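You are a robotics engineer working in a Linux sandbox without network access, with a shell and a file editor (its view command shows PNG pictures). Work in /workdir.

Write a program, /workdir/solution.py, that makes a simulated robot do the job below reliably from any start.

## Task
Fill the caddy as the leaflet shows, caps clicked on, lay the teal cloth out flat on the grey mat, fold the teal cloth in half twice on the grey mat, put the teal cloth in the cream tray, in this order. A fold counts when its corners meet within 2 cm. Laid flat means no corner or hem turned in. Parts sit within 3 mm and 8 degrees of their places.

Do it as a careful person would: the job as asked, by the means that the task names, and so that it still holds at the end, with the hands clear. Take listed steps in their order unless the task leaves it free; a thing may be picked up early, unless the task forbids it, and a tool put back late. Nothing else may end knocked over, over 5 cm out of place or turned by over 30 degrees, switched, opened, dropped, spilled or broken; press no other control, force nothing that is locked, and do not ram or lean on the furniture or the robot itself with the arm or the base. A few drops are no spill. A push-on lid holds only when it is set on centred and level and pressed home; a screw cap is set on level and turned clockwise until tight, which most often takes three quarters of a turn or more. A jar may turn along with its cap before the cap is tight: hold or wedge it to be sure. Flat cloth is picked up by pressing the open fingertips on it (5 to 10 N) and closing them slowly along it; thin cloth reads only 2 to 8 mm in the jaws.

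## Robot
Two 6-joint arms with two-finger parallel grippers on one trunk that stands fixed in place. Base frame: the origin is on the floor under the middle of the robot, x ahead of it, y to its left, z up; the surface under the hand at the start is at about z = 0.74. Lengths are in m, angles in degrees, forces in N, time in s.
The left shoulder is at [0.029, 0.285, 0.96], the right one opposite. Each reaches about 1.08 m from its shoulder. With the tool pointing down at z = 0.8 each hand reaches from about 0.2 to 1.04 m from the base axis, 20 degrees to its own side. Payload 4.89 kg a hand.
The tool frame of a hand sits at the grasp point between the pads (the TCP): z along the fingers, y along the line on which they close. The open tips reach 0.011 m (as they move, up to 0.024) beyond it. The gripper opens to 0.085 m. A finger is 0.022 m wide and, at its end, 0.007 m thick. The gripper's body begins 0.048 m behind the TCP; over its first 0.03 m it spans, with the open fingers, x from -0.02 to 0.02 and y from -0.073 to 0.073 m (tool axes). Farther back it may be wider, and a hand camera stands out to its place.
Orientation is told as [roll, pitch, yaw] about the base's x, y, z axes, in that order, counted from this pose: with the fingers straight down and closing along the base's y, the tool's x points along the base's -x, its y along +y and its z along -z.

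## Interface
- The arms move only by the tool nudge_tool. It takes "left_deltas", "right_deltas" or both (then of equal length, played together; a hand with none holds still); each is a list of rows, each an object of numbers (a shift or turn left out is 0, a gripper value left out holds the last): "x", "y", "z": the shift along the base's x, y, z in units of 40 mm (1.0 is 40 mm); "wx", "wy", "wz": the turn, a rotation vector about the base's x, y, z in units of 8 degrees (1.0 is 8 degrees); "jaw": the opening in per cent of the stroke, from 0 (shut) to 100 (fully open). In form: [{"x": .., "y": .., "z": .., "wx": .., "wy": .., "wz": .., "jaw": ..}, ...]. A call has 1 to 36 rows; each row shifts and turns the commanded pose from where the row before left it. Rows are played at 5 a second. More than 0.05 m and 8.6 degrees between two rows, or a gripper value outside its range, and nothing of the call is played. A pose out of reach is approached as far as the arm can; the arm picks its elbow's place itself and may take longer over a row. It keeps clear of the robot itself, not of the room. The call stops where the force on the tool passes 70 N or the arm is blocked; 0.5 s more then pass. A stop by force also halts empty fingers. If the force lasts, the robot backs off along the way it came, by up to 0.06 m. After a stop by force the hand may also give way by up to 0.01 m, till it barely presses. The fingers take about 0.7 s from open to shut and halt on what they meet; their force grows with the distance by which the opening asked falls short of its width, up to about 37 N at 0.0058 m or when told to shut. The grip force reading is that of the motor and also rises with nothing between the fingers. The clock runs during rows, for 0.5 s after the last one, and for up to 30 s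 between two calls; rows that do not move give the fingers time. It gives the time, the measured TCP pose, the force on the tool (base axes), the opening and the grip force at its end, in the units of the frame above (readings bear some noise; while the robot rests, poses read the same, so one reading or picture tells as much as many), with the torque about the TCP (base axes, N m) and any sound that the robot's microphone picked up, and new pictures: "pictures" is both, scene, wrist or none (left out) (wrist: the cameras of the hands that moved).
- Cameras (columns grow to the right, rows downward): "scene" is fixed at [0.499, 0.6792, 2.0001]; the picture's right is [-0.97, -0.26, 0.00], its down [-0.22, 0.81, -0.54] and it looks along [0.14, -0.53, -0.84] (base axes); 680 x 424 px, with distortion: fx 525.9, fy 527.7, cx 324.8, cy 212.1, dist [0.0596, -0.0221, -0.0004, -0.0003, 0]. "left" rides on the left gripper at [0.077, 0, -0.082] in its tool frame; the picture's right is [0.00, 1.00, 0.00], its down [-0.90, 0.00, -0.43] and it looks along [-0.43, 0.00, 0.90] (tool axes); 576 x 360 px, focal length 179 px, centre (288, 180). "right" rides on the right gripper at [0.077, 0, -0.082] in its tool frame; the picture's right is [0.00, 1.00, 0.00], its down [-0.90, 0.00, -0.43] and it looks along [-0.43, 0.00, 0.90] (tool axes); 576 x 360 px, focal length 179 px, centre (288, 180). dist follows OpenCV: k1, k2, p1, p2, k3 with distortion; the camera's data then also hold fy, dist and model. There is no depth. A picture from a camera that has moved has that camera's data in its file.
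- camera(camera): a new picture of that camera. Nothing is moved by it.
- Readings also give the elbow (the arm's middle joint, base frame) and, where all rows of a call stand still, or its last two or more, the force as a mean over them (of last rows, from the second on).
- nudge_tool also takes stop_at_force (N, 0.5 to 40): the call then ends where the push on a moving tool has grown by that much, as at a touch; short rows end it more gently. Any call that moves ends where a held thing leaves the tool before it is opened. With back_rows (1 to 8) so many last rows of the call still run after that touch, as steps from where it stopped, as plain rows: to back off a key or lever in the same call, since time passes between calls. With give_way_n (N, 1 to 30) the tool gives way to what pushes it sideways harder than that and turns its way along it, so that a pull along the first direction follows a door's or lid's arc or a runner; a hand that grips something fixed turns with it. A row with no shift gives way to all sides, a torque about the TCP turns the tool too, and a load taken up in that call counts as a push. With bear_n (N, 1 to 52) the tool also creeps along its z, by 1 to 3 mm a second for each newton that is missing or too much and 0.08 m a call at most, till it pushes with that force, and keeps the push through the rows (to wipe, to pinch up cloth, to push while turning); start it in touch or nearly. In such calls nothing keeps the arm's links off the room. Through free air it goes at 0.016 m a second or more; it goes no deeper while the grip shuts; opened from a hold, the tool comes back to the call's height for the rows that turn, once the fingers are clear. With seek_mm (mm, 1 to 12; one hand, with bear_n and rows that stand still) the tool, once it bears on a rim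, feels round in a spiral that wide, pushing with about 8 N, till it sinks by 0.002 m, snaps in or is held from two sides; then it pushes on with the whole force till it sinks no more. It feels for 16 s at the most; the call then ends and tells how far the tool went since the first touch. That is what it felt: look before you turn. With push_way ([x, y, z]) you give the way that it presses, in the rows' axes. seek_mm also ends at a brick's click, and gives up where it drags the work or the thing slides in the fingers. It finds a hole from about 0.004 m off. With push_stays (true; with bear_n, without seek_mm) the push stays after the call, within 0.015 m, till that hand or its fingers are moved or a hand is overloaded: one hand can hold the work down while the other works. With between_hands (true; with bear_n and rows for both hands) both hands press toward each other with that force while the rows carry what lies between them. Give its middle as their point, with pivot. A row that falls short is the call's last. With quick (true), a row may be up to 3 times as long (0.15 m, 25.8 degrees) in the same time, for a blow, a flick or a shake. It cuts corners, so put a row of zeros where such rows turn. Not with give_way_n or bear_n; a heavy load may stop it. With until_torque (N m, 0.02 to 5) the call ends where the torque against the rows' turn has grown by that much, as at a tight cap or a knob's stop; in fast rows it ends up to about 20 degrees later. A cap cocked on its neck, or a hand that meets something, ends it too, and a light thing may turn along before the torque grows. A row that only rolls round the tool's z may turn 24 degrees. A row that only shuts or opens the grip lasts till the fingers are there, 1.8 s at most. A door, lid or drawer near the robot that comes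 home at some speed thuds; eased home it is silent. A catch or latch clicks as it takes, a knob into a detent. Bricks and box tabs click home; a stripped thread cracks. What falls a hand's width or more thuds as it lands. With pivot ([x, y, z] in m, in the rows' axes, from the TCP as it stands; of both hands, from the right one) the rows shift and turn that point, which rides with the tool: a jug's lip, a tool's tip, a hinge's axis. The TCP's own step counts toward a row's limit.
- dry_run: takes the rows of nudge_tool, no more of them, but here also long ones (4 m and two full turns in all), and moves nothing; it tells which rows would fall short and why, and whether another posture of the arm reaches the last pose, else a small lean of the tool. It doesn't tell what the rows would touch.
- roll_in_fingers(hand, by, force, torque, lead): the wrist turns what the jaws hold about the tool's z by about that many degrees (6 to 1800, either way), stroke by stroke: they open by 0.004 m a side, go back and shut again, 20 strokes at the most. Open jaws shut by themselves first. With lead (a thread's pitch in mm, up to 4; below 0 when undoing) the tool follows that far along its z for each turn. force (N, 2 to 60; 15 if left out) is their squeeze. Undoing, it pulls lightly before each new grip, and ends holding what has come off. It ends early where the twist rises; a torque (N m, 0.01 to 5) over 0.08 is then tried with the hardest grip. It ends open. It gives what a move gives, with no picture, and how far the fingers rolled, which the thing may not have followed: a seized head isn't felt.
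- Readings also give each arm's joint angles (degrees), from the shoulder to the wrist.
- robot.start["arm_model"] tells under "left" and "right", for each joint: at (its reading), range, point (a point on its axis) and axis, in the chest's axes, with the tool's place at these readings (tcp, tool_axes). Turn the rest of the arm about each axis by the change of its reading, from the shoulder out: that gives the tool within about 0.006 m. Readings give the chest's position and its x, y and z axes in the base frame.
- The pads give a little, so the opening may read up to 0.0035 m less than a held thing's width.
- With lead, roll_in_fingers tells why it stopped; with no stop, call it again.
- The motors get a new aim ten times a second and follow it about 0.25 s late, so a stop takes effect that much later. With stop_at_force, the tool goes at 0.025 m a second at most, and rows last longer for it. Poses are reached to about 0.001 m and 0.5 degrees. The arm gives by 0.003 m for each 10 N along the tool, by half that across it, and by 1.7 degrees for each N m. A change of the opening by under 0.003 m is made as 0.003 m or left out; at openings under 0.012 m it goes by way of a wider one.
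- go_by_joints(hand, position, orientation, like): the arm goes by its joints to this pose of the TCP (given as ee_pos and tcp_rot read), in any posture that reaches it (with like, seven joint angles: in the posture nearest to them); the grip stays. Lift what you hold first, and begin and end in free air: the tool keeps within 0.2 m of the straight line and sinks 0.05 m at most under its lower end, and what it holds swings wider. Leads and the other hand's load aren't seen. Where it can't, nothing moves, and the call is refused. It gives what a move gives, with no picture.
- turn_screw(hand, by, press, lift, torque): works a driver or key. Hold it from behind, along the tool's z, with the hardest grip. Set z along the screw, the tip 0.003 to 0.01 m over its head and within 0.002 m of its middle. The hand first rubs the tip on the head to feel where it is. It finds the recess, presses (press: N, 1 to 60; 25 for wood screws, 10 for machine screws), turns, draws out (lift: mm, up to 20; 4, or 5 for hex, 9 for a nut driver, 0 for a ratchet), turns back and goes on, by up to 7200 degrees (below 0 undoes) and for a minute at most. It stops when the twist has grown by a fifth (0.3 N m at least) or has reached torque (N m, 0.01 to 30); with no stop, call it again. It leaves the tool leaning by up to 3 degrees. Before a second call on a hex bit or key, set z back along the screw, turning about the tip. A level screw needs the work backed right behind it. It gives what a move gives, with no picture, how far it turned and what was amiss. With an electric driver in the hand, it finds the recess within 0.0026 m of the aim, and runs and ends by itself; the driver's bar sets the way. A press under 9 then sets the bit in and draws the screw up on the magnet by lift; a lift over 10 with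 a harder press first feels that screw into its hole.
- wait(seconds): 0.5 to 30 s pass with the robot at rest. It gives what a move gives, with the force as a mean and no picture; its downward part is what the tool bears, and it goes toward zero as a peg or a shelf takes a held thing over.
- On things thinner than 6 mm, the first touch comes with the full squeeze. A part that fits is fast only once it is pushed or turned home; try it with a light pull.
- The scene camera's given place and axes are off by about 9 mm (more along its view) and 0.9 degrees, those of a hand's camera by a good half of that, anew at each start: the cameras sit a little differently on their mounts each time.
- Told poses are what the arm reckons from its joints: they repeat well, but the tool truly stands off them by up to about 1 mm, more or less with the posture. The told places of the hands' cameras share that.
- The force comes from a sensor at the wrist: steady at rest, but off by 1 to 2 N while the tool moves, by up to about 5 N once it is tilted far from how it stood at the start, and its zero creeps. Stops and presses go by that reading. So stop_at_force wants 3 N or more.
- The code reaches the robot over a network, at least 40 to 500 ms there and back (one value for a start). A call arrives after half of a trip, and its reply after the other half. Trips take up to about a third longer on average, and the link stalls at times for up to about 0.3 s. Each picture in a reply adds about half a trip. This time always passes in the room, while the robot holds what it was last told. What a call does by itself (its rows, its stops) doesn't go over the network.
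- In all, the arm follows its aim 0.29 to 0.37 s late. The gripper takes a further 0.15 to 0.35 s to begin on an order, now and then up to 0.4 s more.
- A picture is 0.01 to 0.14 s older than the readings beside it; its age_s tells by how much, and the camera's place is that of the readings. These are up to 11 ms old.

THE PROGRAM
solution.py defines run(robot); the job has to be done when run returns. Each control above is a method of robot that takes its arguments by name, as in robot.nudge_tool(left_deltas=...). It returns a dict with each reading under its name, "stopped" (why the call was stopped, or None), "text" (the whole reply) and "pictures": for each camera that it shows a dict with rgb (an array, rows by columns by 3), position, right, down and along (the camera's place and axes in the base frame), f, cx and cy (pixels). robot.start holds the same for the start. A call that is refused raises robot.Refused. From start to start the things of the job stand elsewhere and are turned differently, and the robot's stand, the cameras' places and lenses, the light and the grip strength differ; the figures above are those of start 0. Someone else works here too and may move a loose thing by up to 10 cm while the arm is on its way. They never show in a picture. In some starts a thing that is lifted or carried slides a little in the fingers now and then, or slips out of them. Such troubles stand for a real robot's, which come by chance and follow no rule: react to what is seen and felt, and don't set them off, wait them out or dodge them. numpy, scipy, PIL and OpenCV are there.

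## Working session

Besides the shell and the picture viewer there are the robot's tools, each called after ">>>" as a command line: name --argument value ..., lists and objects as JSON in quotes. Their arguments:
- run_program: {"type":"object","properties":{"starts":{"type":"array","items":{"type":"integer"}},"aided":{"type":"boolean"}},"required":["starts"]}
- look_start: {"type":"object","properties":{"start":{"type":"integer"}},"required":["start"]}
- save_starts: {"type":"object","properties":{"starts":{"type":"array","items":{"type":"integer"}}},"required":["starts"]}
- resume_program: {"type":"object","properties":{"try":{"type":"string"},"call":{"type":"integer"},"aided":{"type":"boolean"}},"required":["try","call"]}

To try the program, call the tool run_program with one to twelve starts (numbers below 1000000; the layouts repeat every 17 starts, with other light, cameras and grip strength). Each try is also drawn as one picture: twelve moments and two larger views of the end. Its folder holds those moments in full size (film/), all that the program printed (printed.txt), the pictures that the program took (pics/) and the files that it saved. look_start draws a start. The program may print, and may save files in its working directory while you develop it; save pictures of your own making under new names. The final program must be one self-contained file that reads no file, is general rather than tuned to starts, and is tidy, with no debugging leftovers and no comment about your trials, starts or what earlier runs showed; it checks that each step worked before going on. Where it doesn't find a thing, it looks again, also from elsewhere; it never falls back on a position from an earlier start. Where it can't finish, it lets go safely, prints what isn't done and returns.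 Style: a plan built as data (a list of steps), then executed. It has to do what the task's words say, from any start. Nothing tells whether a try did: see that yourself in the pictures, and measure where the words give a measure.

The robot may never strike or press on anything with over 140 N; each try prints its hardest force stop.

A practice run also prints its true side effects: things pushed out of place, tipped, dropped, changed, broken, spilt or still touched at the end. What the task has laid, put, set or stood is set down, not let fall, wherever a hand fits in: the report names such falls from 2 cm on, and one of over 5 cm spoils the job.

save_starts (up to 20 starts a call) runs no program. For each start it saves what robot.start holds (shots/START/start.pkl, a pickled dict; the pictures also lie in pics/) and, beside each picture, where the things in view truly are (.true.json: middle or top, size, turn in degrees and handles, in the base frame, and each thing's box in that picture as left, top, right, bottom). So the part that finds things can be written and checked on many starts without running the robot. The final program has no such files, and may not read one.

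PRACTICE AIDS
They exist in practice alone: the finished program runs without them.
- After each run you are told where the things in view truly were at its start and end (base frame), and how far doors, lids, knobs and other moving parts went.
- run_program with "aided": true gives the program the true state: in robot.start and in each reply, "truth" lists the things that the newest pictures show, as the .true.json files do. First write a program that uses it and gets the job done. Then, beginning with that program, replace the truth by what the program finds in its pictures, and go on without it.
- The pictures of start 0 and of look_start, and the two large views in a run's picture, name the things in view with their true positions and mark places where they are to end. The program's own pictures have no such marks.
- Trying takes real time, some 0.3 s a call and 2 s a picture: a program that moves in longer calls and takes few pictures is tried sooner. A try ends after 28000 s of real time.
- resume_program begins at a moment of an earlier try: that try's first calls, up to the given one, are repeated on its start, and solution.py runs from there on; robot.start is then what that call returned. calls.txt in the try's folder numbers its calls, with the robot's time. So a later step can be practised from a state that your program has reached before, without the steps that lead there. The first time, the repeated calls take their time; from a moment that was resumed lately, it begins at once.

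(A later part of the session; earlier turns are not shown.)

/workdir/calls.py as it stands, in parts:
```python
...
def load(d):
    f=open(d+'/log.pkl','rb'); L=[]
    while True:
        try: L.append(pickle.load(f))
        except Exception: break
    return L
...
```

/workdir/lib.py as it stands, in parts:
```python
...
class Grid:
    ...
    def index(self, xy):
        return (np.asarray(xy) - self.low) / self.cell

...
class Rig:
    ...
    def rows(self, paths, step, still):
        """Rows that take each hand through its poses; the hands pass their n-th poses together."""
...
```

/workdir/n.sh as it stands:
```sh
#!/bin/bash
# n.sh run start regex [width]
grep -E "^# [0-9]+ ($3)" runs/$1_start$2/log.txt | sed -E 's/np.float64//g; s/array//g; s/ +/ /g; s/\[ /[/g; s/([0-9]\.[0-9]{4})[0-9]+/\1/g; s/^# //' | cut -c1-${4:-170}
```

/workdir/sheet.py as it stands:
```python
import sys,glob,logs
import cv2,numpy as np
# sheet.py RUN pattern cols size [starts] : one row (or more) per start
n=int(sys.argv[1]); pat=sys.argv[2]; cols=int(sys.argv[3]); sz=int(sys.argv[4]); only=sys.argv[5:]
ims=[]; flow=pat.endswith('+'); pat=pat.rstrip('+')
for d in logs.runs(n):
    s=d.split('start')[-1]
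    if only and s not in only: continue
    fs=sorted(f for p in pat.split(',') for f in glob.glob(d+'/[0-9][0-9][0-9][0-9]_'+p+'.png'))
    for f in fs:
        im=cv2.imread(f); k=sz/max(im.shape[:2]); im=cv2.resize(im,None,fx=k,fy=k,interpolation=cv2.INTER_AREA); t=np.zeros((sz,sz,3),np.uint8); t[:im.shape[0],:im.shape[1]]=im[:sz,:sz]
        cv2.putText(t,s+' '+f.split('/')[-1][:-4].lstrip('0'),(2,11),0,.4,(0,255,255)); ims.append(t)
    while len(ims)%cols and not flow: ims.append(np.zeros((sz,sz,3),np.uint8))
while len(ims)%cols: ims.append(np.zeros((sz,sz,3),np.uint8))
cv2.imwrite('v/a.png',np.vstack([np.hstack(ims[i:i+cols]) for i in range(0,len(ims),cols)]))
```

View /workdir/v/a.png

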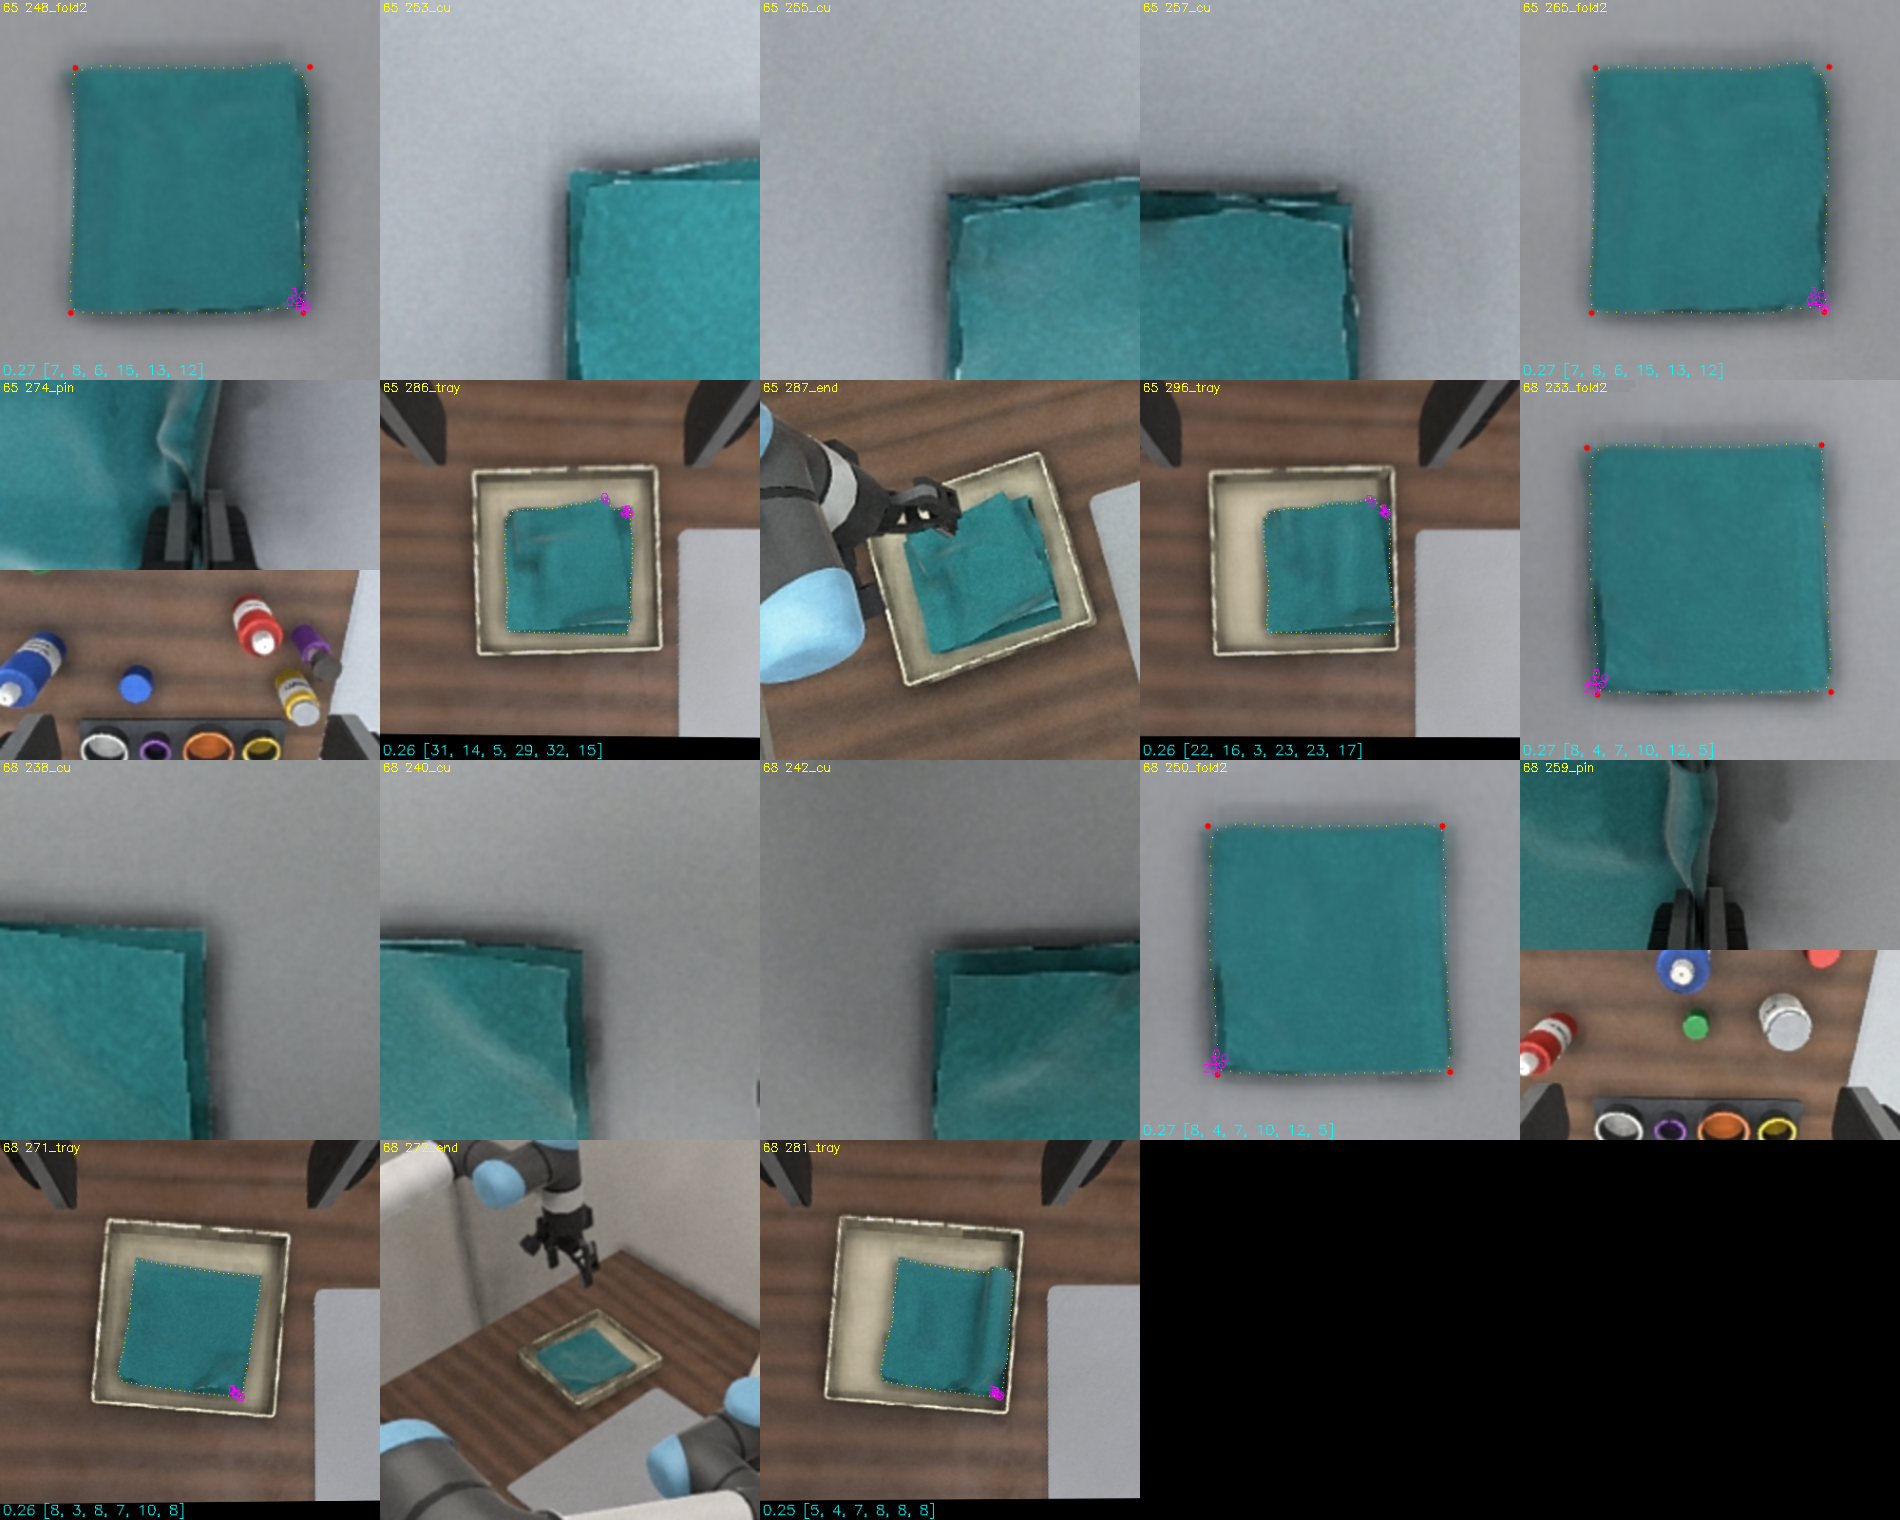

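```bash
cd /workdir && cat > t_jaw.py <<'E'
import pickle,numpy as np,glob,sys
for d in sorted(glob.glob(f'runs/{sys.argv[1]}_*')):
    L=[]
    with open(d+'/log.pkl','rb') as f:
        while True:
            try: L.append(pickle.load(f))
            except Exception: break
    out=[]; t=0; still=[]
    for n,(name,k,r) in enumerate(L):
        if 'time' not in r: continue
        dt=r['time']-t; t=r['time']
        if name!='nudge_tool': continue
        hs=[h for h in('left','right') if h+'_deltas' in k]; rows=k[hs[0]+'_deltas']
        if rows==[{}]*5: still.append(round(dt,1))
        if abs(rows[-1].get('jaw',0)-15.294)<.01: out.append(f"{len(rows)}r {dt:.1f}s "+'/'.join(str(round(r[h+'_finger_gap']*1000,1)) for h in hs))
    print(d[-2:],np.median(still),' | '.join(out))
E
python3 t_jaw.py 048
```

```text
59 1.7 5r 2.7s 10.8 | 5r 3.0s 12.1 | 5r 3.1s 10.1 | 5r 2.9s 8.8 | 5r 2.7s 9.5 | 5r 3.7s 11.5 | 5r 3.1s 11.5 | 5r 2.5s 10.8 | 5r 3.1s 9.5 | 5r 2.6s 10.8 | 5r 4.0s 12.4 | 5r 2.9s 11.5 | 5r 2.1s 10.1
60 1.9 5r 3.3s 9.6 | 5r 3.4s 9.9 | 5r 4.8s 11.2 | 5r 3.1s 11.5 | 5r 2.7s 10.9/11.5 | 5r 2.8s 10.9/9.9 | 5r 3.1s 9.9/11.2
61 2.0 5r 2.3s 11.6 | 5r 3.3s 13.5 | 1r 1.2s 13.5 | 5r 3.1s 11.9 | 5r 2.8s 13.2 | 5r 3.4s 13.2 | 5r 2.4s 12.9 | 5r 3.0s 11.6 | 5r 3.1s 12.9 | 5r 3.6s 13.2 | 5r 3.8s 14.9 | 5r 3.0s 11.2 | 5r 3.2s 13.2
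62 1.9 5r 3.3s 12.5 | 5r 3.3s 13.3 | 5r 3.2s 11.3 | 5r 3.1s 11.7 | 5r 2.9s 12.9 | 5r 3.3s 12.5 | 5r 3.3s 11.7 | 5r 4.7s 10.9/10.5 | 5r 2.1s 34.7/17.9 | 3r 1.8s 12.1/12.5 | 5r 3.9s 11.3/11.7
63 1.7 5r 3.5s 13.7 | 5r 3.6s 12.7 | 5r 3.0s 12.3 | 5r 3.1s 12.0 | 5r 3.8s 12.7 | 4r 2.8s 12.3/12.3 | 5r 3.2s 12.3/11.2 | 6r 2.6s 11.2 | 8r 3.2s 10.8
64 1.9 5r 3.3s 14.1 | 5r 3.1s 13.1 | 5r 3.1s 13.4 | 5r 2.6s 13.4/13.4 | 4r 2.6s 13.4/13.4 | 5r 9.1s 13.1/13.1 | 6r 3.5s 12.8
65 2.2 5r 3.4s 12.7 | 5r 3.9s 13.2 | 5r 3.3s 12.7 | 5r 3.0s 12.5 | 5r 4.1s 11.3 | 5r 2.7s 27.6/11.5 | 2r 2.8s 13.2/11.5 | 4r 2.4s 12.5/12.0 | 5r 3.3s 12.0/12.5 | 4r 2.9s 11.3
66 1.8 5r 3.0s 12.8 | 5r 2.5s 12.8 | 5r 3.3s 9.9 | 5r 3.0s 12.8 | 5r 2.8s 13.6/13.1 | 4r 2.7s 13.1/12.8 | 5r 3.1s 13.1/13.6 | 6r 3.4s 14.1 | 8r 3.0s 12.8
67 1.7 5r 11.6s 15.6 | 1r 3.2s 11.9 | 5r 3.2s 9.5 | 5r 3.1s 10.9 | 5r 3.8s 10.9 | 5r 3.5s 10.9 | 5r 2.5s 10.9 | 5r 4.5s 11.6 | 5r 2.1s 11.2 | 5r 3.7s 9.9 | 5r 3.7s 11.9 | 5r 2.7s 8.8 | 5r 3.6s 10.9 | 5r 3.1s 11.2
68 1.7 7r 3.5s 11.5 | 5r 2.9s 10.4 | 5r 2.6s 11.2 | 5r 3.8s 11.5/11.2 | 4r 2.7s 10.4/9.7 | 5r 4.1s 13.3/9.4 | 6r 3.9s 10.1 | 4r 1.5s 14.0
69 1.7 5r 3.3s 12.0 | 5r 3.6s 13.2 | 5r 2.0s 28.1 | 2r 1.6s 12.8 | 5r 2.7s 12.8 | 5r 3.1s 12.4 | 5r 3.1s 13.6 | 5r 1.9s 12.4 | 4r 2.7s 12.0/13.2 | 5r 3.4s 12.8/11.6 | 6r 2.9s 12.0/10.4 | 1r 1.0s 12.4/13.2 | 8r 3.7s 12.8 | 1r 0.9s 12.8
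70 1.8 5r 3.2s 10.8 | 5r 2.6s 10.4 | 5r 3.4s 8.5 | 6r 3.6s 11.2 | 5r 3.9s 12.8 | 5r 3.8s 10.4 | 5r 3.2s 10.4/10.8 | 4r 2.0s 10.8/11.5 | 5r 4.9s 10.8/9.5 | 6r 1.9s 31.1 | 2r 1.8s 12.8 | 8r 2.4s 25.2 | 1r 5.8s 12.8
```

```bash
cd /workdir && cat > t_spread.py <<'E'
import re,glob,sys
for run in sys.argv[1:]:
  for f in sorted(glob.glob(f'/workdir/runs/{run}_*/log.txt')):
    out=[]
    for l in open(f):
        if not l.startswith('# '): continue
        l=l.replace('np.float64','').replace('array',''); w=l.split(); k=w[2]
        hd=lambda:','.join(f'{a}{b}:{c}' for a,b,c in re.findall(r"'(.)': \((\d), (\d+)\)",l))
        if k=='stretch': out.append(f"S{float(w[3])*1000:.0f}({hd()})")
        elif k=='trail': out.append(f"t{float(w[3])*1000:.0f}")
        elif k=='edge': out.append(f"e{float(w[3])*1000:.0f}/{float(w[4])*1000:.0f}")
        elif k=='TRUE' and w[3]=='laid': out.append('='+w[5])
        elif k=='TRUE' and w[3] in('heap','hem'): out.append(w[3][:2].upper())
        elif k=='TAUTEN': out.append('T')
        elif k in('LOST','END'): out.append('!'+' '.join(w[3:])[:24]+'!')
        elif k=='DONE' and w[3]=='lay_flat': out.append('OK'); break
    if out: print(f.split('/')[-2].replace('_start',':'),' '.join(out[1:]))
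E
python3 t_spread.py 044 048; ls -d runs/0[34]*_* | sed 's/_start.*//' | uniq -c | awk '$1>3'
```

```text
044:47 HE t305 S304(l2:31,r0:38) S182(l2:30,r1:22) e197/0 t278 S243(l2:28,r0:36) t333 S288(l2:26,r0:37) t345 S299(l2:27,r0:31) S246(l2:21,r1:18) e176/252 =0.92 HE S256(l1:33,r0:34) e165/264 =0.97 HE S255(l1:35,r0:38) e165/281 =0.99 T =1.0 OK
044:48 HE t192 t325 S317(l3:27,r1:33) S245(l3:25,r0:30) e118/205 =0.79 HE S265(l0:33,r1:32) e157/291 =0.98 T =1.0 OK
044:49 HE t300 S298(l2:39,r0:38) S206(l2:41,r3:24) e170/232 =0.75 HE S256(l3:40,r0:36) e165/288 =0.99 T =1.0 HE S256(l3:38,r0:38) e168/293 =1.0 T =1.0 OK
044:50 HE t341 S319(l3:76,r1:36) S271(l3:90,r0:36) e18/231 t300 S280(l3:95,r0:38) t359 S356(l2:30,r0:38) S218(l2:33,r1:35) e127/279 =0.85 HE S253(l1:38,r0:35) e165/295 =1.0 T =1.0 OK
044:51 HE t310 S275(l3:29,r1:38) t315 S285(l3:37,r1:40) t349 S328(l3:36,r1:37) S259(l3:33,r2:34) e161/300 =1.0 T =1.0 HE S252(l3:31,r2:35) e169/280 =0.96 HE S260(l3:36,r2:36) e168/297 =1.0 T =1.0 OK
044:52 HE t285 S270(l2:32,r0:39) t361 S327(l2:30,r0:39) S253(l2:30,r3:31) e96/158 t350 S331(l2:41,r0:37) S254(l2:31,r3:34) e103/211 =0.72 HE t375 S380(l1:319,r3:34) S271(l1:284,r0:25) e176/123 t441 S378(l1:364,r2:32) S271(l3:271,r3:113) e157/96 t454 S378(l3:345,r3:36) S271(l2:267,r1:28) e147/2 t431 S378(l2:288,r3:104) !the cloth doesn't hang o! =0.2 HE t178 t337 S327(l1:28,r3:37) !TimeUp()!
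044:53 HE t327 S307(l3:27,r1:36) S255(l3:26,r2:71) e135/247 =0.84 HE !the hand doesn't get to ! =0.84 HE !the hand doesn't get to ! =0.84 HE S264(l0:21,r3:50) e119/291 =1.0 T =1.0 OK
044:54 HE t231 t293 S269(l2:27,r0:47) t266 t280 S264(l2:37,r0:54) t324 S316(l2:32,r0:40) S254(l2:32,r1:102) e-38/317 t335 S314(l2:33,r0:40) S241(l2:32,r1:64) e-54/282 t335 S310(l2:35,r0:38) S238(l2:34,r1:67) e-57/290 t327 S299(l2:35,r0:41) !the cloth doesn't hang o! =0.26 HE t269 t258 t288 S267(l2:30,r0:27) t319 S284(l2:27,r0:38) !TimeUp()!
044:55 HE t226 t327 S320(l3:37) S256(l3:37,r0:36) e165/293 =1.0 T =1.0 OK
044:56 HE t258 t310 S304(l2:74,r0:80) S270(l2:59,r1:36) e88/298 t317 S292(l2:67,r0:38) t357 S323(l2:41,r0:39) S256(l2:43,r3:35) e144/253 =0.92 HE S258(l3:35,r0:37) e167/296 =0.97 T =0.96 HE S266(l3:32,r0:36) e166/294 =0.96 T =0.97 HE S255(l3:35,r0:38) e163/295 =0.96 T =0.96 HE S266(l3:35,r0:33) e163/294 =0.94 HE S264(l3:34,r0:35) e164/295 !TimeUp()!
044:57 HE t313 S307(l3:13,r1:33) S239(l3:13,r0:34) e144/2 t323 S289(l3:14,r1:33) t308 S279(l3:41,r1:40) t343 S321(l3:40,r1:35) S253(l3:37,r2:32) e148/292 =1.0 T =1.0 OK
044:58 HE t339 S331(l3:1,r1:36) S242(l3:1,r2:24) e141/288 =0.88 HE S257(l2:38,r1:34) e167/296 =0.98 T =0.98 OK
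048:59 HE t275 t311 S275(l2:38,r0:68) t351 S340(l2:38,r0:54) S218(l2:14,r3:44) e177/242 =0.89 HE t306 S304(l1:32,r3:41) S212(l1:30,r0:7) e108/2 t274 t306 S273(l1:45,r3:25) t296 S282(l1:45,r3:39) t333 S307(l1:34,r3:41) S248(l1:34,r0:35) !TimeUp()!
048:60 HE t297 S292(l2:75,r0:37) t343 S308(l2:40,r0:37) S229(l2:41,r1:17) e158/230 =0.79 HE S262(l1:36,r0:28) e166/292 =1.0 T =1.0 HE S252(l1:37,r0:38) e166/286 =1.0 T =1.0 HE S254(l1:37,r0:38) e164/288 =1.0 T !TimeUp()!
048:61 HE t213 t223 t283 S259(l2:72,r0:46) t352 !the cloth slipped from t! =0.18 HE t229 t316 S321(l0:39,r2:39) S258(l0:33,r3:40) e-41/333 t261 t260 t299 S289(l0:46,r2:37) !TimeUp()!
048:62 HE t212 t258 t249 t329 S283(l0:37,r2:42) t333 S300(l0:39,r2:32) S237(l0:39,r3:35) e119/298 =0.98 T =0.96 HE S251(l0:37,r3:33) e159/275 =0.96 HE S253(l0:38,r3:33) e164/275 =0.95 HE S253(l0:38,r3:36) !TimeUp()!
048:63 HE t258 t291 S255(l2:36,r0:40) t348 S322(l2:35,r0:39) S247(l2:22,r3:26) e136/294 =0.99 T =0.97 OK
048:64 HE t318 S305(l2:33,r0:37) S194(l2:34,r3:34) e141/253 =0.76 HE S256(l3:37,r0:37) e164/292 =1.0 T =1.0 OK
048:65 HE t178 t302 S293(l3:36,r1:39) t306 S306(l3:36,r1:37) S247(l3:35,r2:52) e154/286 =0.87 HE S255(l2:37,r1:33) e163/295 =1.0 T =0.99 OK
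048:66 HE t292 S289(l2:40,r0:50) t352 S318(l2:39,r0:49) S252(l2:37,r3:37) e154/299 =1.0 T =0.98 HE S253(l2:37,r3:38) e161/283 =1.0 T =0.99 OK
048:67 HE t313 S302(l3:84,r1:48) S271(l3:88,r0:38) e4/262 t336 S302(l3:80,r1:24) S271(l3:89,r0:39) e-0/247 t336 S302(l3:82,r1:39) S255(l3:80,r0:34) e95/225 t333 S299(l3:82,r1:39) !the cloth doesn't hang o! =0.27 HE t239 t347 S327(l3:33,r1:45) S206(l3:30,r0:64) !TimeUp()!
048:68 HE t325 S317(l3:20,r1:37) S207(l3:22,r2:31) e104/223 =0.83 HE S256(l2:38,r1:35) e166/285 =1.0 T =0.99 OK
048:69 HE t305 S282(l2:36,r0:38) t324 S298(l2:47,r0:39) S182(l2:47,r3:44) e129/172 t311 S294(l2:46,r0:36) t348 S305(l2:32,r0:38) S216(l2:37,r1:36) e144/271 =0.98 T =0.98 OK
048:70 HE t332 S310(l3:23,r1:37) S230(l3:22,r0:31) e-32/288 t336 S313(l3:23,r1:35) S219(l3:22,r2:29) e131/267 =0.86 HE !the hand doesn't get to ! =0.86 HE S262(l0:56,r3:74) e123/296 =0.99 T =0.98 OK
     12 runs/037
     12 runs/042
     12 runs/043
     12 runs/044
     12 runs/048
```

```bash
cd /workdir && python3 sheet.py 48 'laid,hem,edge+' 7 270 60 62 && cp v/a.png v/b.png; python3 sheet.py 44 'triangle,edge+' 7 270 54 && python3 - <<'E'
import cv2,numpy as np
a=cv2.imread('/workdir/v/a.png'); b=cv2.imread('/workdir/v/b.png'); cv2.imwrite('/workdir/v/a.png',np.vstack([b,a]))
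E
./n.sh 048 60 'quad|TRUE laid|STATE' 140; ./n.sh 048 62 'quad|TRUE laid' 140
```

```text
18 quad [0.1657 0.1705 0.0616 0.1895] 0.0159 [0.0363 0.0076 0.0024 0.0016] 4.3 -4 [-0.1247 0.2798]
18 TRUE laid 0.0185 0.17 [77, 73, 117, 45, 150, 54] [15 -1 -1 37] 0.826
114 quad [0.3045 0.2264 0.2915 0.2329] 0.002 [0.0057 0.0023 0.0045 0.0032] 2.2 4 [-0.0281 -0.0057]
114 TRUE laid 0.0689 0.79 [284, 173, 290, 181, 348, 326] [1 15 6 5] 0.759
151 quad [0.2984 0.297 0.2969 0.2887] 0.0036 [0.0034 0.0084 0.0047 0.003 ] 0.9 -1 [-0.0255 0.0012]
151 TRUE laid 0.0876 1.0 [286, 293, 286, 289, 417, 398] [1 14 1 16] 0.758
156 STATE pressed [0 14 0 16] [286, 293, 286, 289, 417, 398]
158 STATE step [0 14 0 16] [286, 293, 286, 289, 417, 398]
160 STATE step [0 14 0 16] [269, 273, 270, 271, 369, 396]
162 STATE step [0 14 0 16] [284, 288, 284, 288, 412, 396]
168 STATE pressed [1 0 1 0] [294, 294, 288, 293, 413, 413]
170 STATE step [1 0 1 0] [294, 294, 288, 293, 413, 413]
172 STATE step [1 0 1 0] [277, 276, 273, 278, 413, 367]
174 STATE step [1 0 1 0] [292, 291, 284, 289, 413, 404]
178 quad [0.2962 0.2951 0.2991 0.2943] 0.0025 [0.0072 0.005 0.0043 0.0154] 0.0 -1 [-0.0238 0.0016]
178 TRUE laid 0.0872 1.0 [291, 291, 284, 288, 413, 403] [1 7 1 1] 0.753
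211 quad [0.2929 0.2967 0.3005 0.2955] 0.0027 [0.0043 0.0028 0.0026 0.0056] 0.0 0 [-0.0241 0.0013]
211 TRUE laid 0.0882 1.0 [296, 297, 287, 292, 420, 408] [1 8 1 16] 0.758
216 STATE pressed [0 8 0 16] [296, 297, 287, 292, 420, 408]
218 STATE step [0 8 0 16] [296, 295, 284, 292, 417, 408]
220 STATE step [0 8 0 16] [278, 278, 268, 274, 370, 405]
222 STATE step [0 8 0 16] [290, 290, 281, 286, 405, 405]
228 STATE pressed [1 0 1 0] [293, 292, 286, 292, 408, 414]
230 STATE step [1 0 1 0] [293, 293, 286, 292, 408, 415]
232 STATE step [1 0 1 0] [276, 275, 271, 276, 407, 369]
234 STATE step [1 0 1 0] [290, 290, 284, 289, 407, 408]
238 quad [0.2947 0.2951 0.2983 0.2959] 0.0026 [0.0088 0.0067 0.0044 0.0129] 1.2 -1 [-0.0215 0.0008]
238 TRUE laid 0.087 1.0 [289, 290, 284, 288, 407, 406] [1 6 1 4] 0.751
271 quad [0.2914 0.2974 0.3019 0.293 ] 0.0035 [0.007 0.004 0.0037 0.0057] 0.6 0 [-0.024 -0.0001]
271 TRUE laid 0.0878 1.0 [295, 297, 281, 294, 414, 410] [1 8 1 12] 0.754
276 STATE pressed [0 8 0 12] [295, 298, 281, 294, 415, 410]
278 STATE step [0 8 0 12] [295, 298, 281, 294, 415, 410]
280 STATE step [0 8 0 12] [275, 280, 265, 275, 368, 405]
282 STATE step [0 8 0 12] [290, 292, 278, 290, 407, 405]
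288 STATE pressed [1 0 1 0] [292, 294, 283, 293, 408, 412]
290 STATE step [1 0 1 0] [292, 294, 281, 291, 408, 410]
292 STATE step [1 0 1 1] [276, 277, 261, 270, 408, 356]
294 STATE step [1 0 1 1] [293, 293, 269, 277, 408, 391]
18 quad [0.1128 0.1893 0.1381 0.1935] 0.0272 [-0.0005 0.0173 0.0169 0.0347] 20.4 -7 [-0.0974 0.2674]
18 TRUE laid 0.0212 0.26 [71, 120, 145, 51, 190, 38] [14 -1 -1 16] 0.791
166 quad [0.2977 0.2881 0.2956 0.2868] 0.0021 [0.0062 0.0049 0.01 0.0035] 2.5 -4 [-0.0168 0.006 ]
166 TRUE laid 0.0857 0.98 [283, 279, 293, 278, 416, 384] [12 1 1 1] 0.755
193 quad [0.2917 0.2881 0.2962 0.2899] 0.0034 [0.0139 0.0098 0.0136 0.0107] 1.3 -2 [-0.0286 -0.005 ]
193 TRUE laid 0.0847 0.96 [271, 276, 279, 270, 392, 384] [1 1 1 1] 0.756
226 quad [0.2863 0.3001 0.3001 0.2715] 0.0032 [0.0118 0.0077 0.0067 0.0088] 2.4 1 [-0.0163 0.0111]
226 TRUE laid 0.0834 0.96 [268, 253, 292, 293, 406, 373] [2 1 1 1] 0.762
260 quad [0.2855 0.3023 0.2992 0.2719] 0.0046 [0.0156 0.008 0.0051 0.0091] 2.9 1 [-0.0154 0.0092]
260 TRUE laid 0.0833 0.95 [269, 248, 293, 296, 408, 372] [1 1 1 1] 0.766
```

View /workdir/v/a.png

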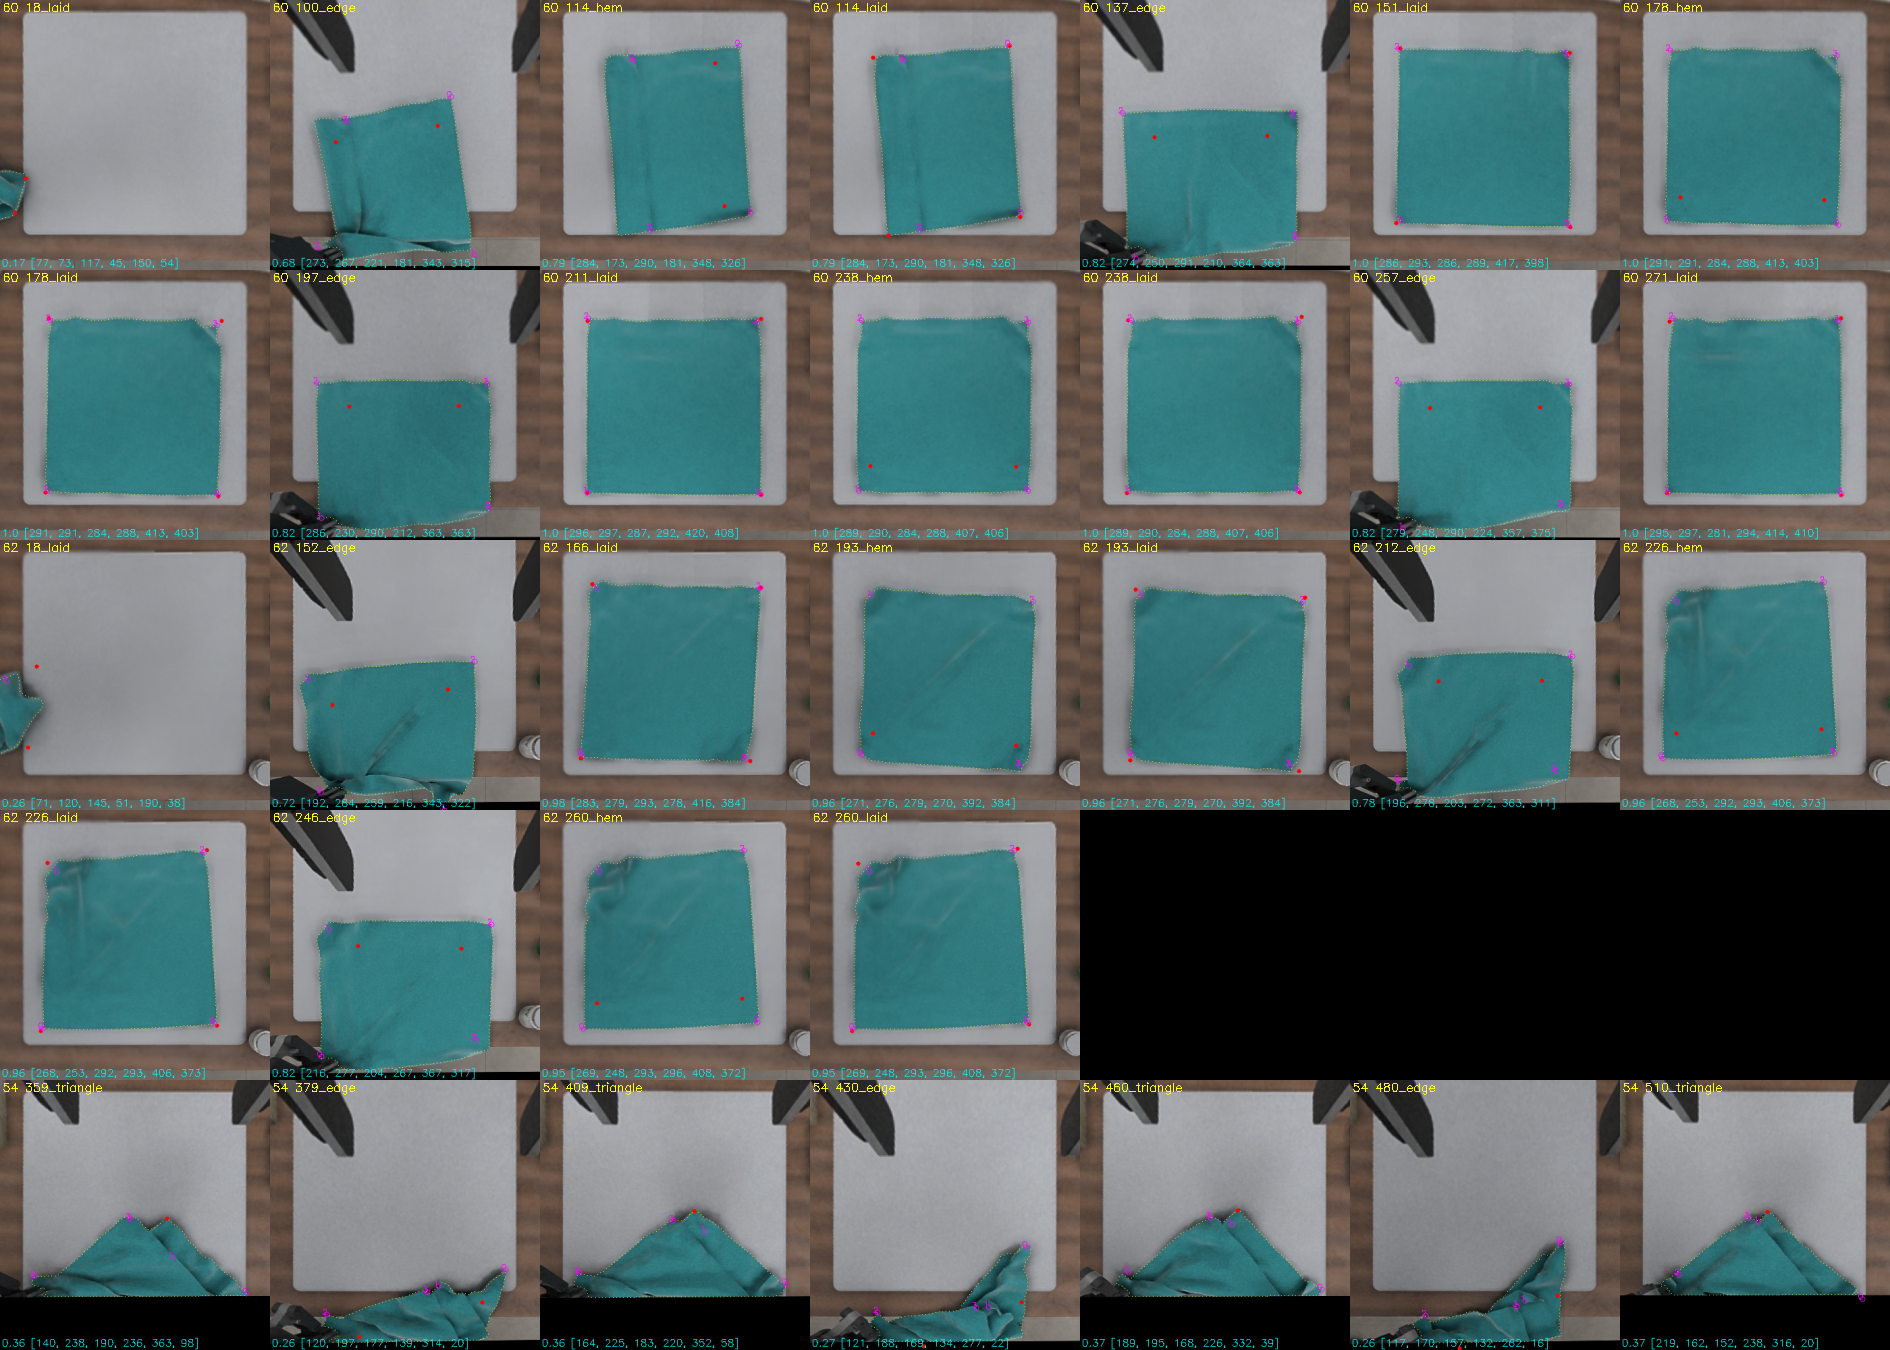

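```bash
cd /workdir && for r in 042 043 044 048; do for d in runs/${r}_*; do s=${d##*start}; python3 - $d <<'E'
import sys,re
L=[l.replace('np.float64','') for l in open(sys.argv[1]+'/log.txt') if l.startswith('# ')]
k=[i for i,l in enumerate(L) if 'DONE lay_flat' in l]
if k:
    laid=[re.sub(' +',' ',l.split(' ',6)[6]).strip() for l in L[:k[0]] if 'TRUE laid' in l][-2:]
    z=[[round(float(v)) for v in re.findall(r', \(?(-?\d+\.\d)\)',l)] for l in L[k[0]:] if ' ERR' in l]
    print(sys.argv[1][5:].replace('_start',':'),' -> '.join(x[x.index('] ')-9:] for x in laid),'| strip',z[0] if z else '', 'last',z[-1] if z else '')
E
done; done; grep -A22 'def tauten' dev_044/i_spread.py
```

```text
044:47  415, 396] [ 1 1 1 25] 0.767 ->  416, 396] [ 1 1 1 25] 0.767 | strip [34, 32, 26, 41] last [11, 4, 3, 32]
044:48  409, 400] [ 1 1 6 20] 0.762 ->  415, 399] [ 1 1 5 20] 0.762 | strip [33, 28, 25, 44] last [4, 3, 3, 26]
044:49  417, 408] [ 1 9 10 1] 0.753 ->  417, 410] [ 1 9 10 1] 0.754 | strip [24, 27, 28, 26] last [14, 3, 17, 10]
044:50  415, 411] [2 1 1 3] 0.749 ->  415, 411] [2 1 1 3] 0.751 | strip [27, 26, 43, 26] last [4, 3, 5, 12]
044:51  409, 410] [18 7 1 1] 0.76 ->  411, 415] [16 8 1 1] 0.758 | strip [17, 44, 39, 1] last [17, 44, 39, 1]
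044:53  416, 415] [3 1 1 1] 0.751 ->  417, 416] [4 1 1 1] 0.75 | strip [35, 36, 25, 29] last [7, 8, 3, 3]
044:55  415, 415] [1 1 3 1] 0.749 ->  417, 417] [1 2 2 1] 0.747 | strip [30, 32, 25, 24] last [1, 1, 1, 3]
044:57  411, 415] [5 1 1 2] 0.755 ->  414, 415] [5 1 1 2] 0.751 | strip [27, 38, 39, 25] last [3, 7, 15, 4]
044:58  418, 400] [3 1 1 8] 0.758 ->  418, 405] [ 3 1 1 12] 0.754 | strip [26, 29, 33, 37] last [3, 4, 12, 23]
048:63  416, 405] [ 1 10 3 1] 0.752 ->  409, 399] [ 1 10 2 1] 0.752 | strip [6, 14, 4, 5] last [8, 14, 5, 9]
048:64  414, 411] [1 1 9 1] 0.753 ->  406, 407] [1 2 6 1] 0.751 | strip [1, 5, 10, 4] last [1, 12, 1, 1]
048:65  417, 411] [7 1 1 5] 0.75 ->  408, 405] [3 2 1 1] 0.752 | strip [12, 4, 3, 4] last [16, 20, 4, 3]
048:66  420, 409] [1 1 2 1] 0.751 ->  412, 398] [1 8 2 1] 0.75 | strip [11, 10, 1, 8] last [7, 11, 1, 9]
048:68  414, 413] [13 1 1 3] 0.755 ->  408, 413] [7 3 1 2] 0.751 | strip [12, 3, 4, 5] last [3, 6, 10, 11]
048:69  419, 393] [ 1 1 1 15] 0.757 ->  409, 402] [ 3 1 1 12] 0.754 | strip [8, 2, 6, 19] last [8, 6, 6, 18]
048:70  410, 411] [1 5 1 1] 0.75 ->  413, 405] [1 3 1 1] 0.75 | strip [3, 5, 13, 11] last [3, 6, 13, 12]
def tauten(place, quad):
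    """Presses on two opposite corners and draws them apart by as much as they lack; then the other two."""
    rig = place.rig
    for ahead in (1, -1):
        ends = {hand: quad.point(ahead * SIDE[hand], SIDE[hand]) for hand in HANDS}
        way, slack = unit(ends["left"] - ends["right"]), DIAGONAL - dist(*ends.values())
        grips = {hand: (xy - SIDE[hand] * 0.06 * way, down(closing_along(across(way)))) for hand, xy in ends.items()}
        press_on(place, grips, 0.05, 8)
        out = at(way * np.clip(slack / 2 + 0.003, 0.003, 0.02), 0.0)
        rig.move(0.003, 2, dict(bear_n=8, push_way=DOWNWARD),
                 **{hand: Pose(rig.position(hand) + SIDE[hand] * out) for hand in HANDS})
        note('taut', round(slack, 3), [rig.force(h) for h in HANDS])  #DEV
        rise(place, HANDS, 0.04)


def lay_out(place, outline, setbacks):
    """Picks the cloth up as it lies and lays it out anew; after each setback in a row, by another hold."""
    hems = whole_hems(place, outline) if outline.area > 0.6 * CLOTH_SIDE ** 2 else []
    if setbacks < len(hems):
        grips = hems[setbacks]
        show('hem', outline, [g[0] for g in grips.values()], place.spot(-.02, 0)); note('hem', [bearing(g[1][:, 1]) - 90 for g in grips.values()])  #DEV
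        pinch_both(place, grips, 0.048)
    else:
```

```bash
cd /workdir && cat runs/04[48]_*/log.txt | grep -E '^# [0-9]+ gaps' | grep -oE "\([-0-9.e]+, [-0-9.]+\)" | tr -d '(),' | sort -n | awk '{printf "%s/%s ",$1*1000,$2} END{print ""}' | cut -c1-1500; grep -n -B3 -A12 'trail 0.375' runs/044_start52/log.txt | cut -c1-220 | head -50
```

```text
0/0.0 0/0.0 0/0.0 0/0.1 0/0.1 0/1.3 0/17.3 0/20.0 0/20.1 0/20.2 0/20.3 0/24.0 0/24.2 0/25.1 0/26.5 0/27.0 0/3.3 0/34.4 0.3/0.0 0.3/0.1 0.4/0.1 1.3/44.2 1.4/38.1 1.6/32.8 1.7/15.1 1.7/4.7 1.9/29.8 1.9/3.4 1.9/43.5 1.9/43.6 1.9/43.9 1.9/44.0 2/10.3 2/13.0 2/27.5 2/27.7 2/32.8 2/36.7 2/37.4 2/38.6 2/38.9 2/4.2 2/4.7 2/41.7 2/42.1 2.1/5.3 2.3/11.8 2.3/12.2 2.3/12.7 2.3/14.3 2.3/14.4 2.3/14.4 2.3/15.3 2.3/15.5 2.3/15.8 2.3/27.4 2.3/27.8 2.3/28.0 2.3/28.5 2.3/3.5 2.3/30.6 2.3/32.5 2.3/33.0 2.3/33.2 2.3/33.3 2.3/33.7 2.3/36.6 2.3/36.8 2.3/38.6 2.3/4.4 2.3/6.0 2.3/6.7 2.3/6.8 2.3/7.0 2.3/7.8 2.3/7.9 2.3/8.0 2.3/8.4 2.3/8.8 2.3/9.2 2.3/9.2 2.3/9.3 2.3/9.6 2.4/10.1 2.4/10.2 2.4/10.3 2.4/10.3 2.4/10.4 2.4/10.5 2.4/11.9 2.4/12.2 2.4/12.5 2.4/12.7 2.4/13.2 2.4/14.2 2.4/15.2 2.4/15.4 2.4/16.0 2.4/17.6 2.4/19.8 2.4/19.9 2.4/19.9 2.4/2.4 2.4/20.1 2.4/20.2 2.4/20.8 2.4/21.8 2.4/21.8 2.4/24.6 2.4/24.8 2.4/24.8 2.4/24.9 2.4/27.6 2.4/27.7 2.4/28.1 2.4/28.2 2.4/29.4 2.4/29.6 2.4/29.8 2.4/3.5 2.4/30.1 2.4/36.5 2.4/36.7 2.4/36.7 2.4/36.8 2.4/36.9 2.4/36.9 2.4/37.3 2.4/38.6 2.4/38.9 2.4/39.0 2.4/4.6 2.4/4.9 2.4/5.0 2.4/6.0 2.4/6.7 2.4/8.3 2.4/8.5 2.4/8.7 2.4/9.2 2.5/22.6 2.5/22.7 2.5/23.1 2.5/23.2 2.5/23.3 2.6/21.0 2.6/21.4 2.6/27.7 2.6/44.1 2.6/44.1 2.6/44.3 2.7/12.8 2.7/2.2 2.7/2.3 2.7/2.6 2.7/22.0 2.7/3.1 2.7/3.2 2.7/3.3 2.7/3.5 2.7/3.5 2.7/30.5 2.7/38.8 2.7/4.0 2.7/4.1 2.7/4.2 2.7/4.4 2.7/4.4 2.7/4.4 2.7/4.7 2.7/4.8 2.7/4.9 2.7/4.9 2.7/5.0 2.7/5.0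 2.7/5.2 2.7/5.4 2.7/5.4 2.7/5.4 2.7/5.5 2.7/5.8 
541-405 685.3 nudge shift<carry  L [0.7932, 0.1654, 0.836] [-0.1, 0.1, 60.2] F[1.2, -1.1, 0.4] g0.0004 0.1 
542-406 687.9 nudge fly<capped  R [0.8321, -0.1438, 0.9093] [-0.2, 0.2, 0.0] F[1.2, -0.6, -0.3] g0.0853 0.1 
543-407  camer look_from<look_at_cloth right 
544:# 407 trail 0.375 92 {'l': (2, 105)}
545-# 407 TRUE trail 0.063 0.68 [114, 235, 291, 294, 349, 243] [1 1 1 8] 0.784
546-408 691.8 nudge fly<capped  R [0.7921, -0.1744, 0.8009] [-0.1, 0.0, 99.0] F[0.6, 0.0, 0.1] g0.0483 0.1 
547-409 693.4 nudge shift<press_on  R [0.7922, -0.1735, 0.7707] [-0.1, 0.0, 98.9] F[0.5, 0.1, 0.3] g0.0483 0.0 
548-410 695.1 nudge press_on<pinch  R [0.7925, -0.1734, 0.7646] [-0.1, 0.1, 99.0] F[0.07, -0.48, 5.79] g0.0483 0.9 
549-411 697.9 nudge pinch<take_tip  R [0.7929, -0.1732, 0.7678] [-0.1, 0.2, 98.9] F[-1.58, -0.57, 9.09] g0.0105 3.5 
550-412 703.6 nudge set_gap<lift_grip  R [0.7928, -0.1729, 0.7678] [-0.4, 0.2, 99.0] F[0.95, -0.6, 7.41] g0.0036 9.7 
551-413 705.1 nudge shift<lift_grip  R [0.7924, -0.1729, 0.7792] [-0.2, 0.2, 99.0] F[0.7, -0.08, -0.34] g0.0027 6.6 
552-# 413 gaps {'right': (0.0027, 6.6)}
553-414 707.2 nudge shift<carry  L [0.7931, 0.1508, 0.9058] [-0.1, 0.0, 60.2] F[1.35, -0.25, 0.1] g0.0004 0.1 R [0.7921, -0.1579, 0.9058] [0.1, -0.1, 99.0] F[0.41, -0.34, -0.41] g0.0027 6.1 
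554-415 709.4 nudge shift<carry  L [0.8504, 0.0693, 1.0157] [-4.8, -0.8, 60.2] F[0.81, -0.79, 0.32] g0.0004 0.0 R [0.8527, -0.2386, 1.0159] [0.1, -0.1, 98.9] F[0.15, -0.1, -0.14] g0.0027 5.4 
555-416 710.9 nudge shift<carry  L [0.8514, 0.0764, 1.0159] [-4.9, -0.3, 60.2] F[1.34, -1.31, 0.24] g0.0004 0.0 R [0.8533, -0.2445, 1.0161] [0.1, -0.1, 98.9] F[0.52, 0.22, -0.55] g0.0027 5.6 
556-417 712.4 nudge shift<carry  L [0.851, 0.083, 1.0157] [-4.8, -0.8, 60.2] F[0.84, -0.89, -0.26] g0.0004 0.2 R [0.8534, -0.25, 1.0155] [0.1, -0.1, 98.9] F[0.44, -0.1, -0.5] g0.0027 6.2 
```

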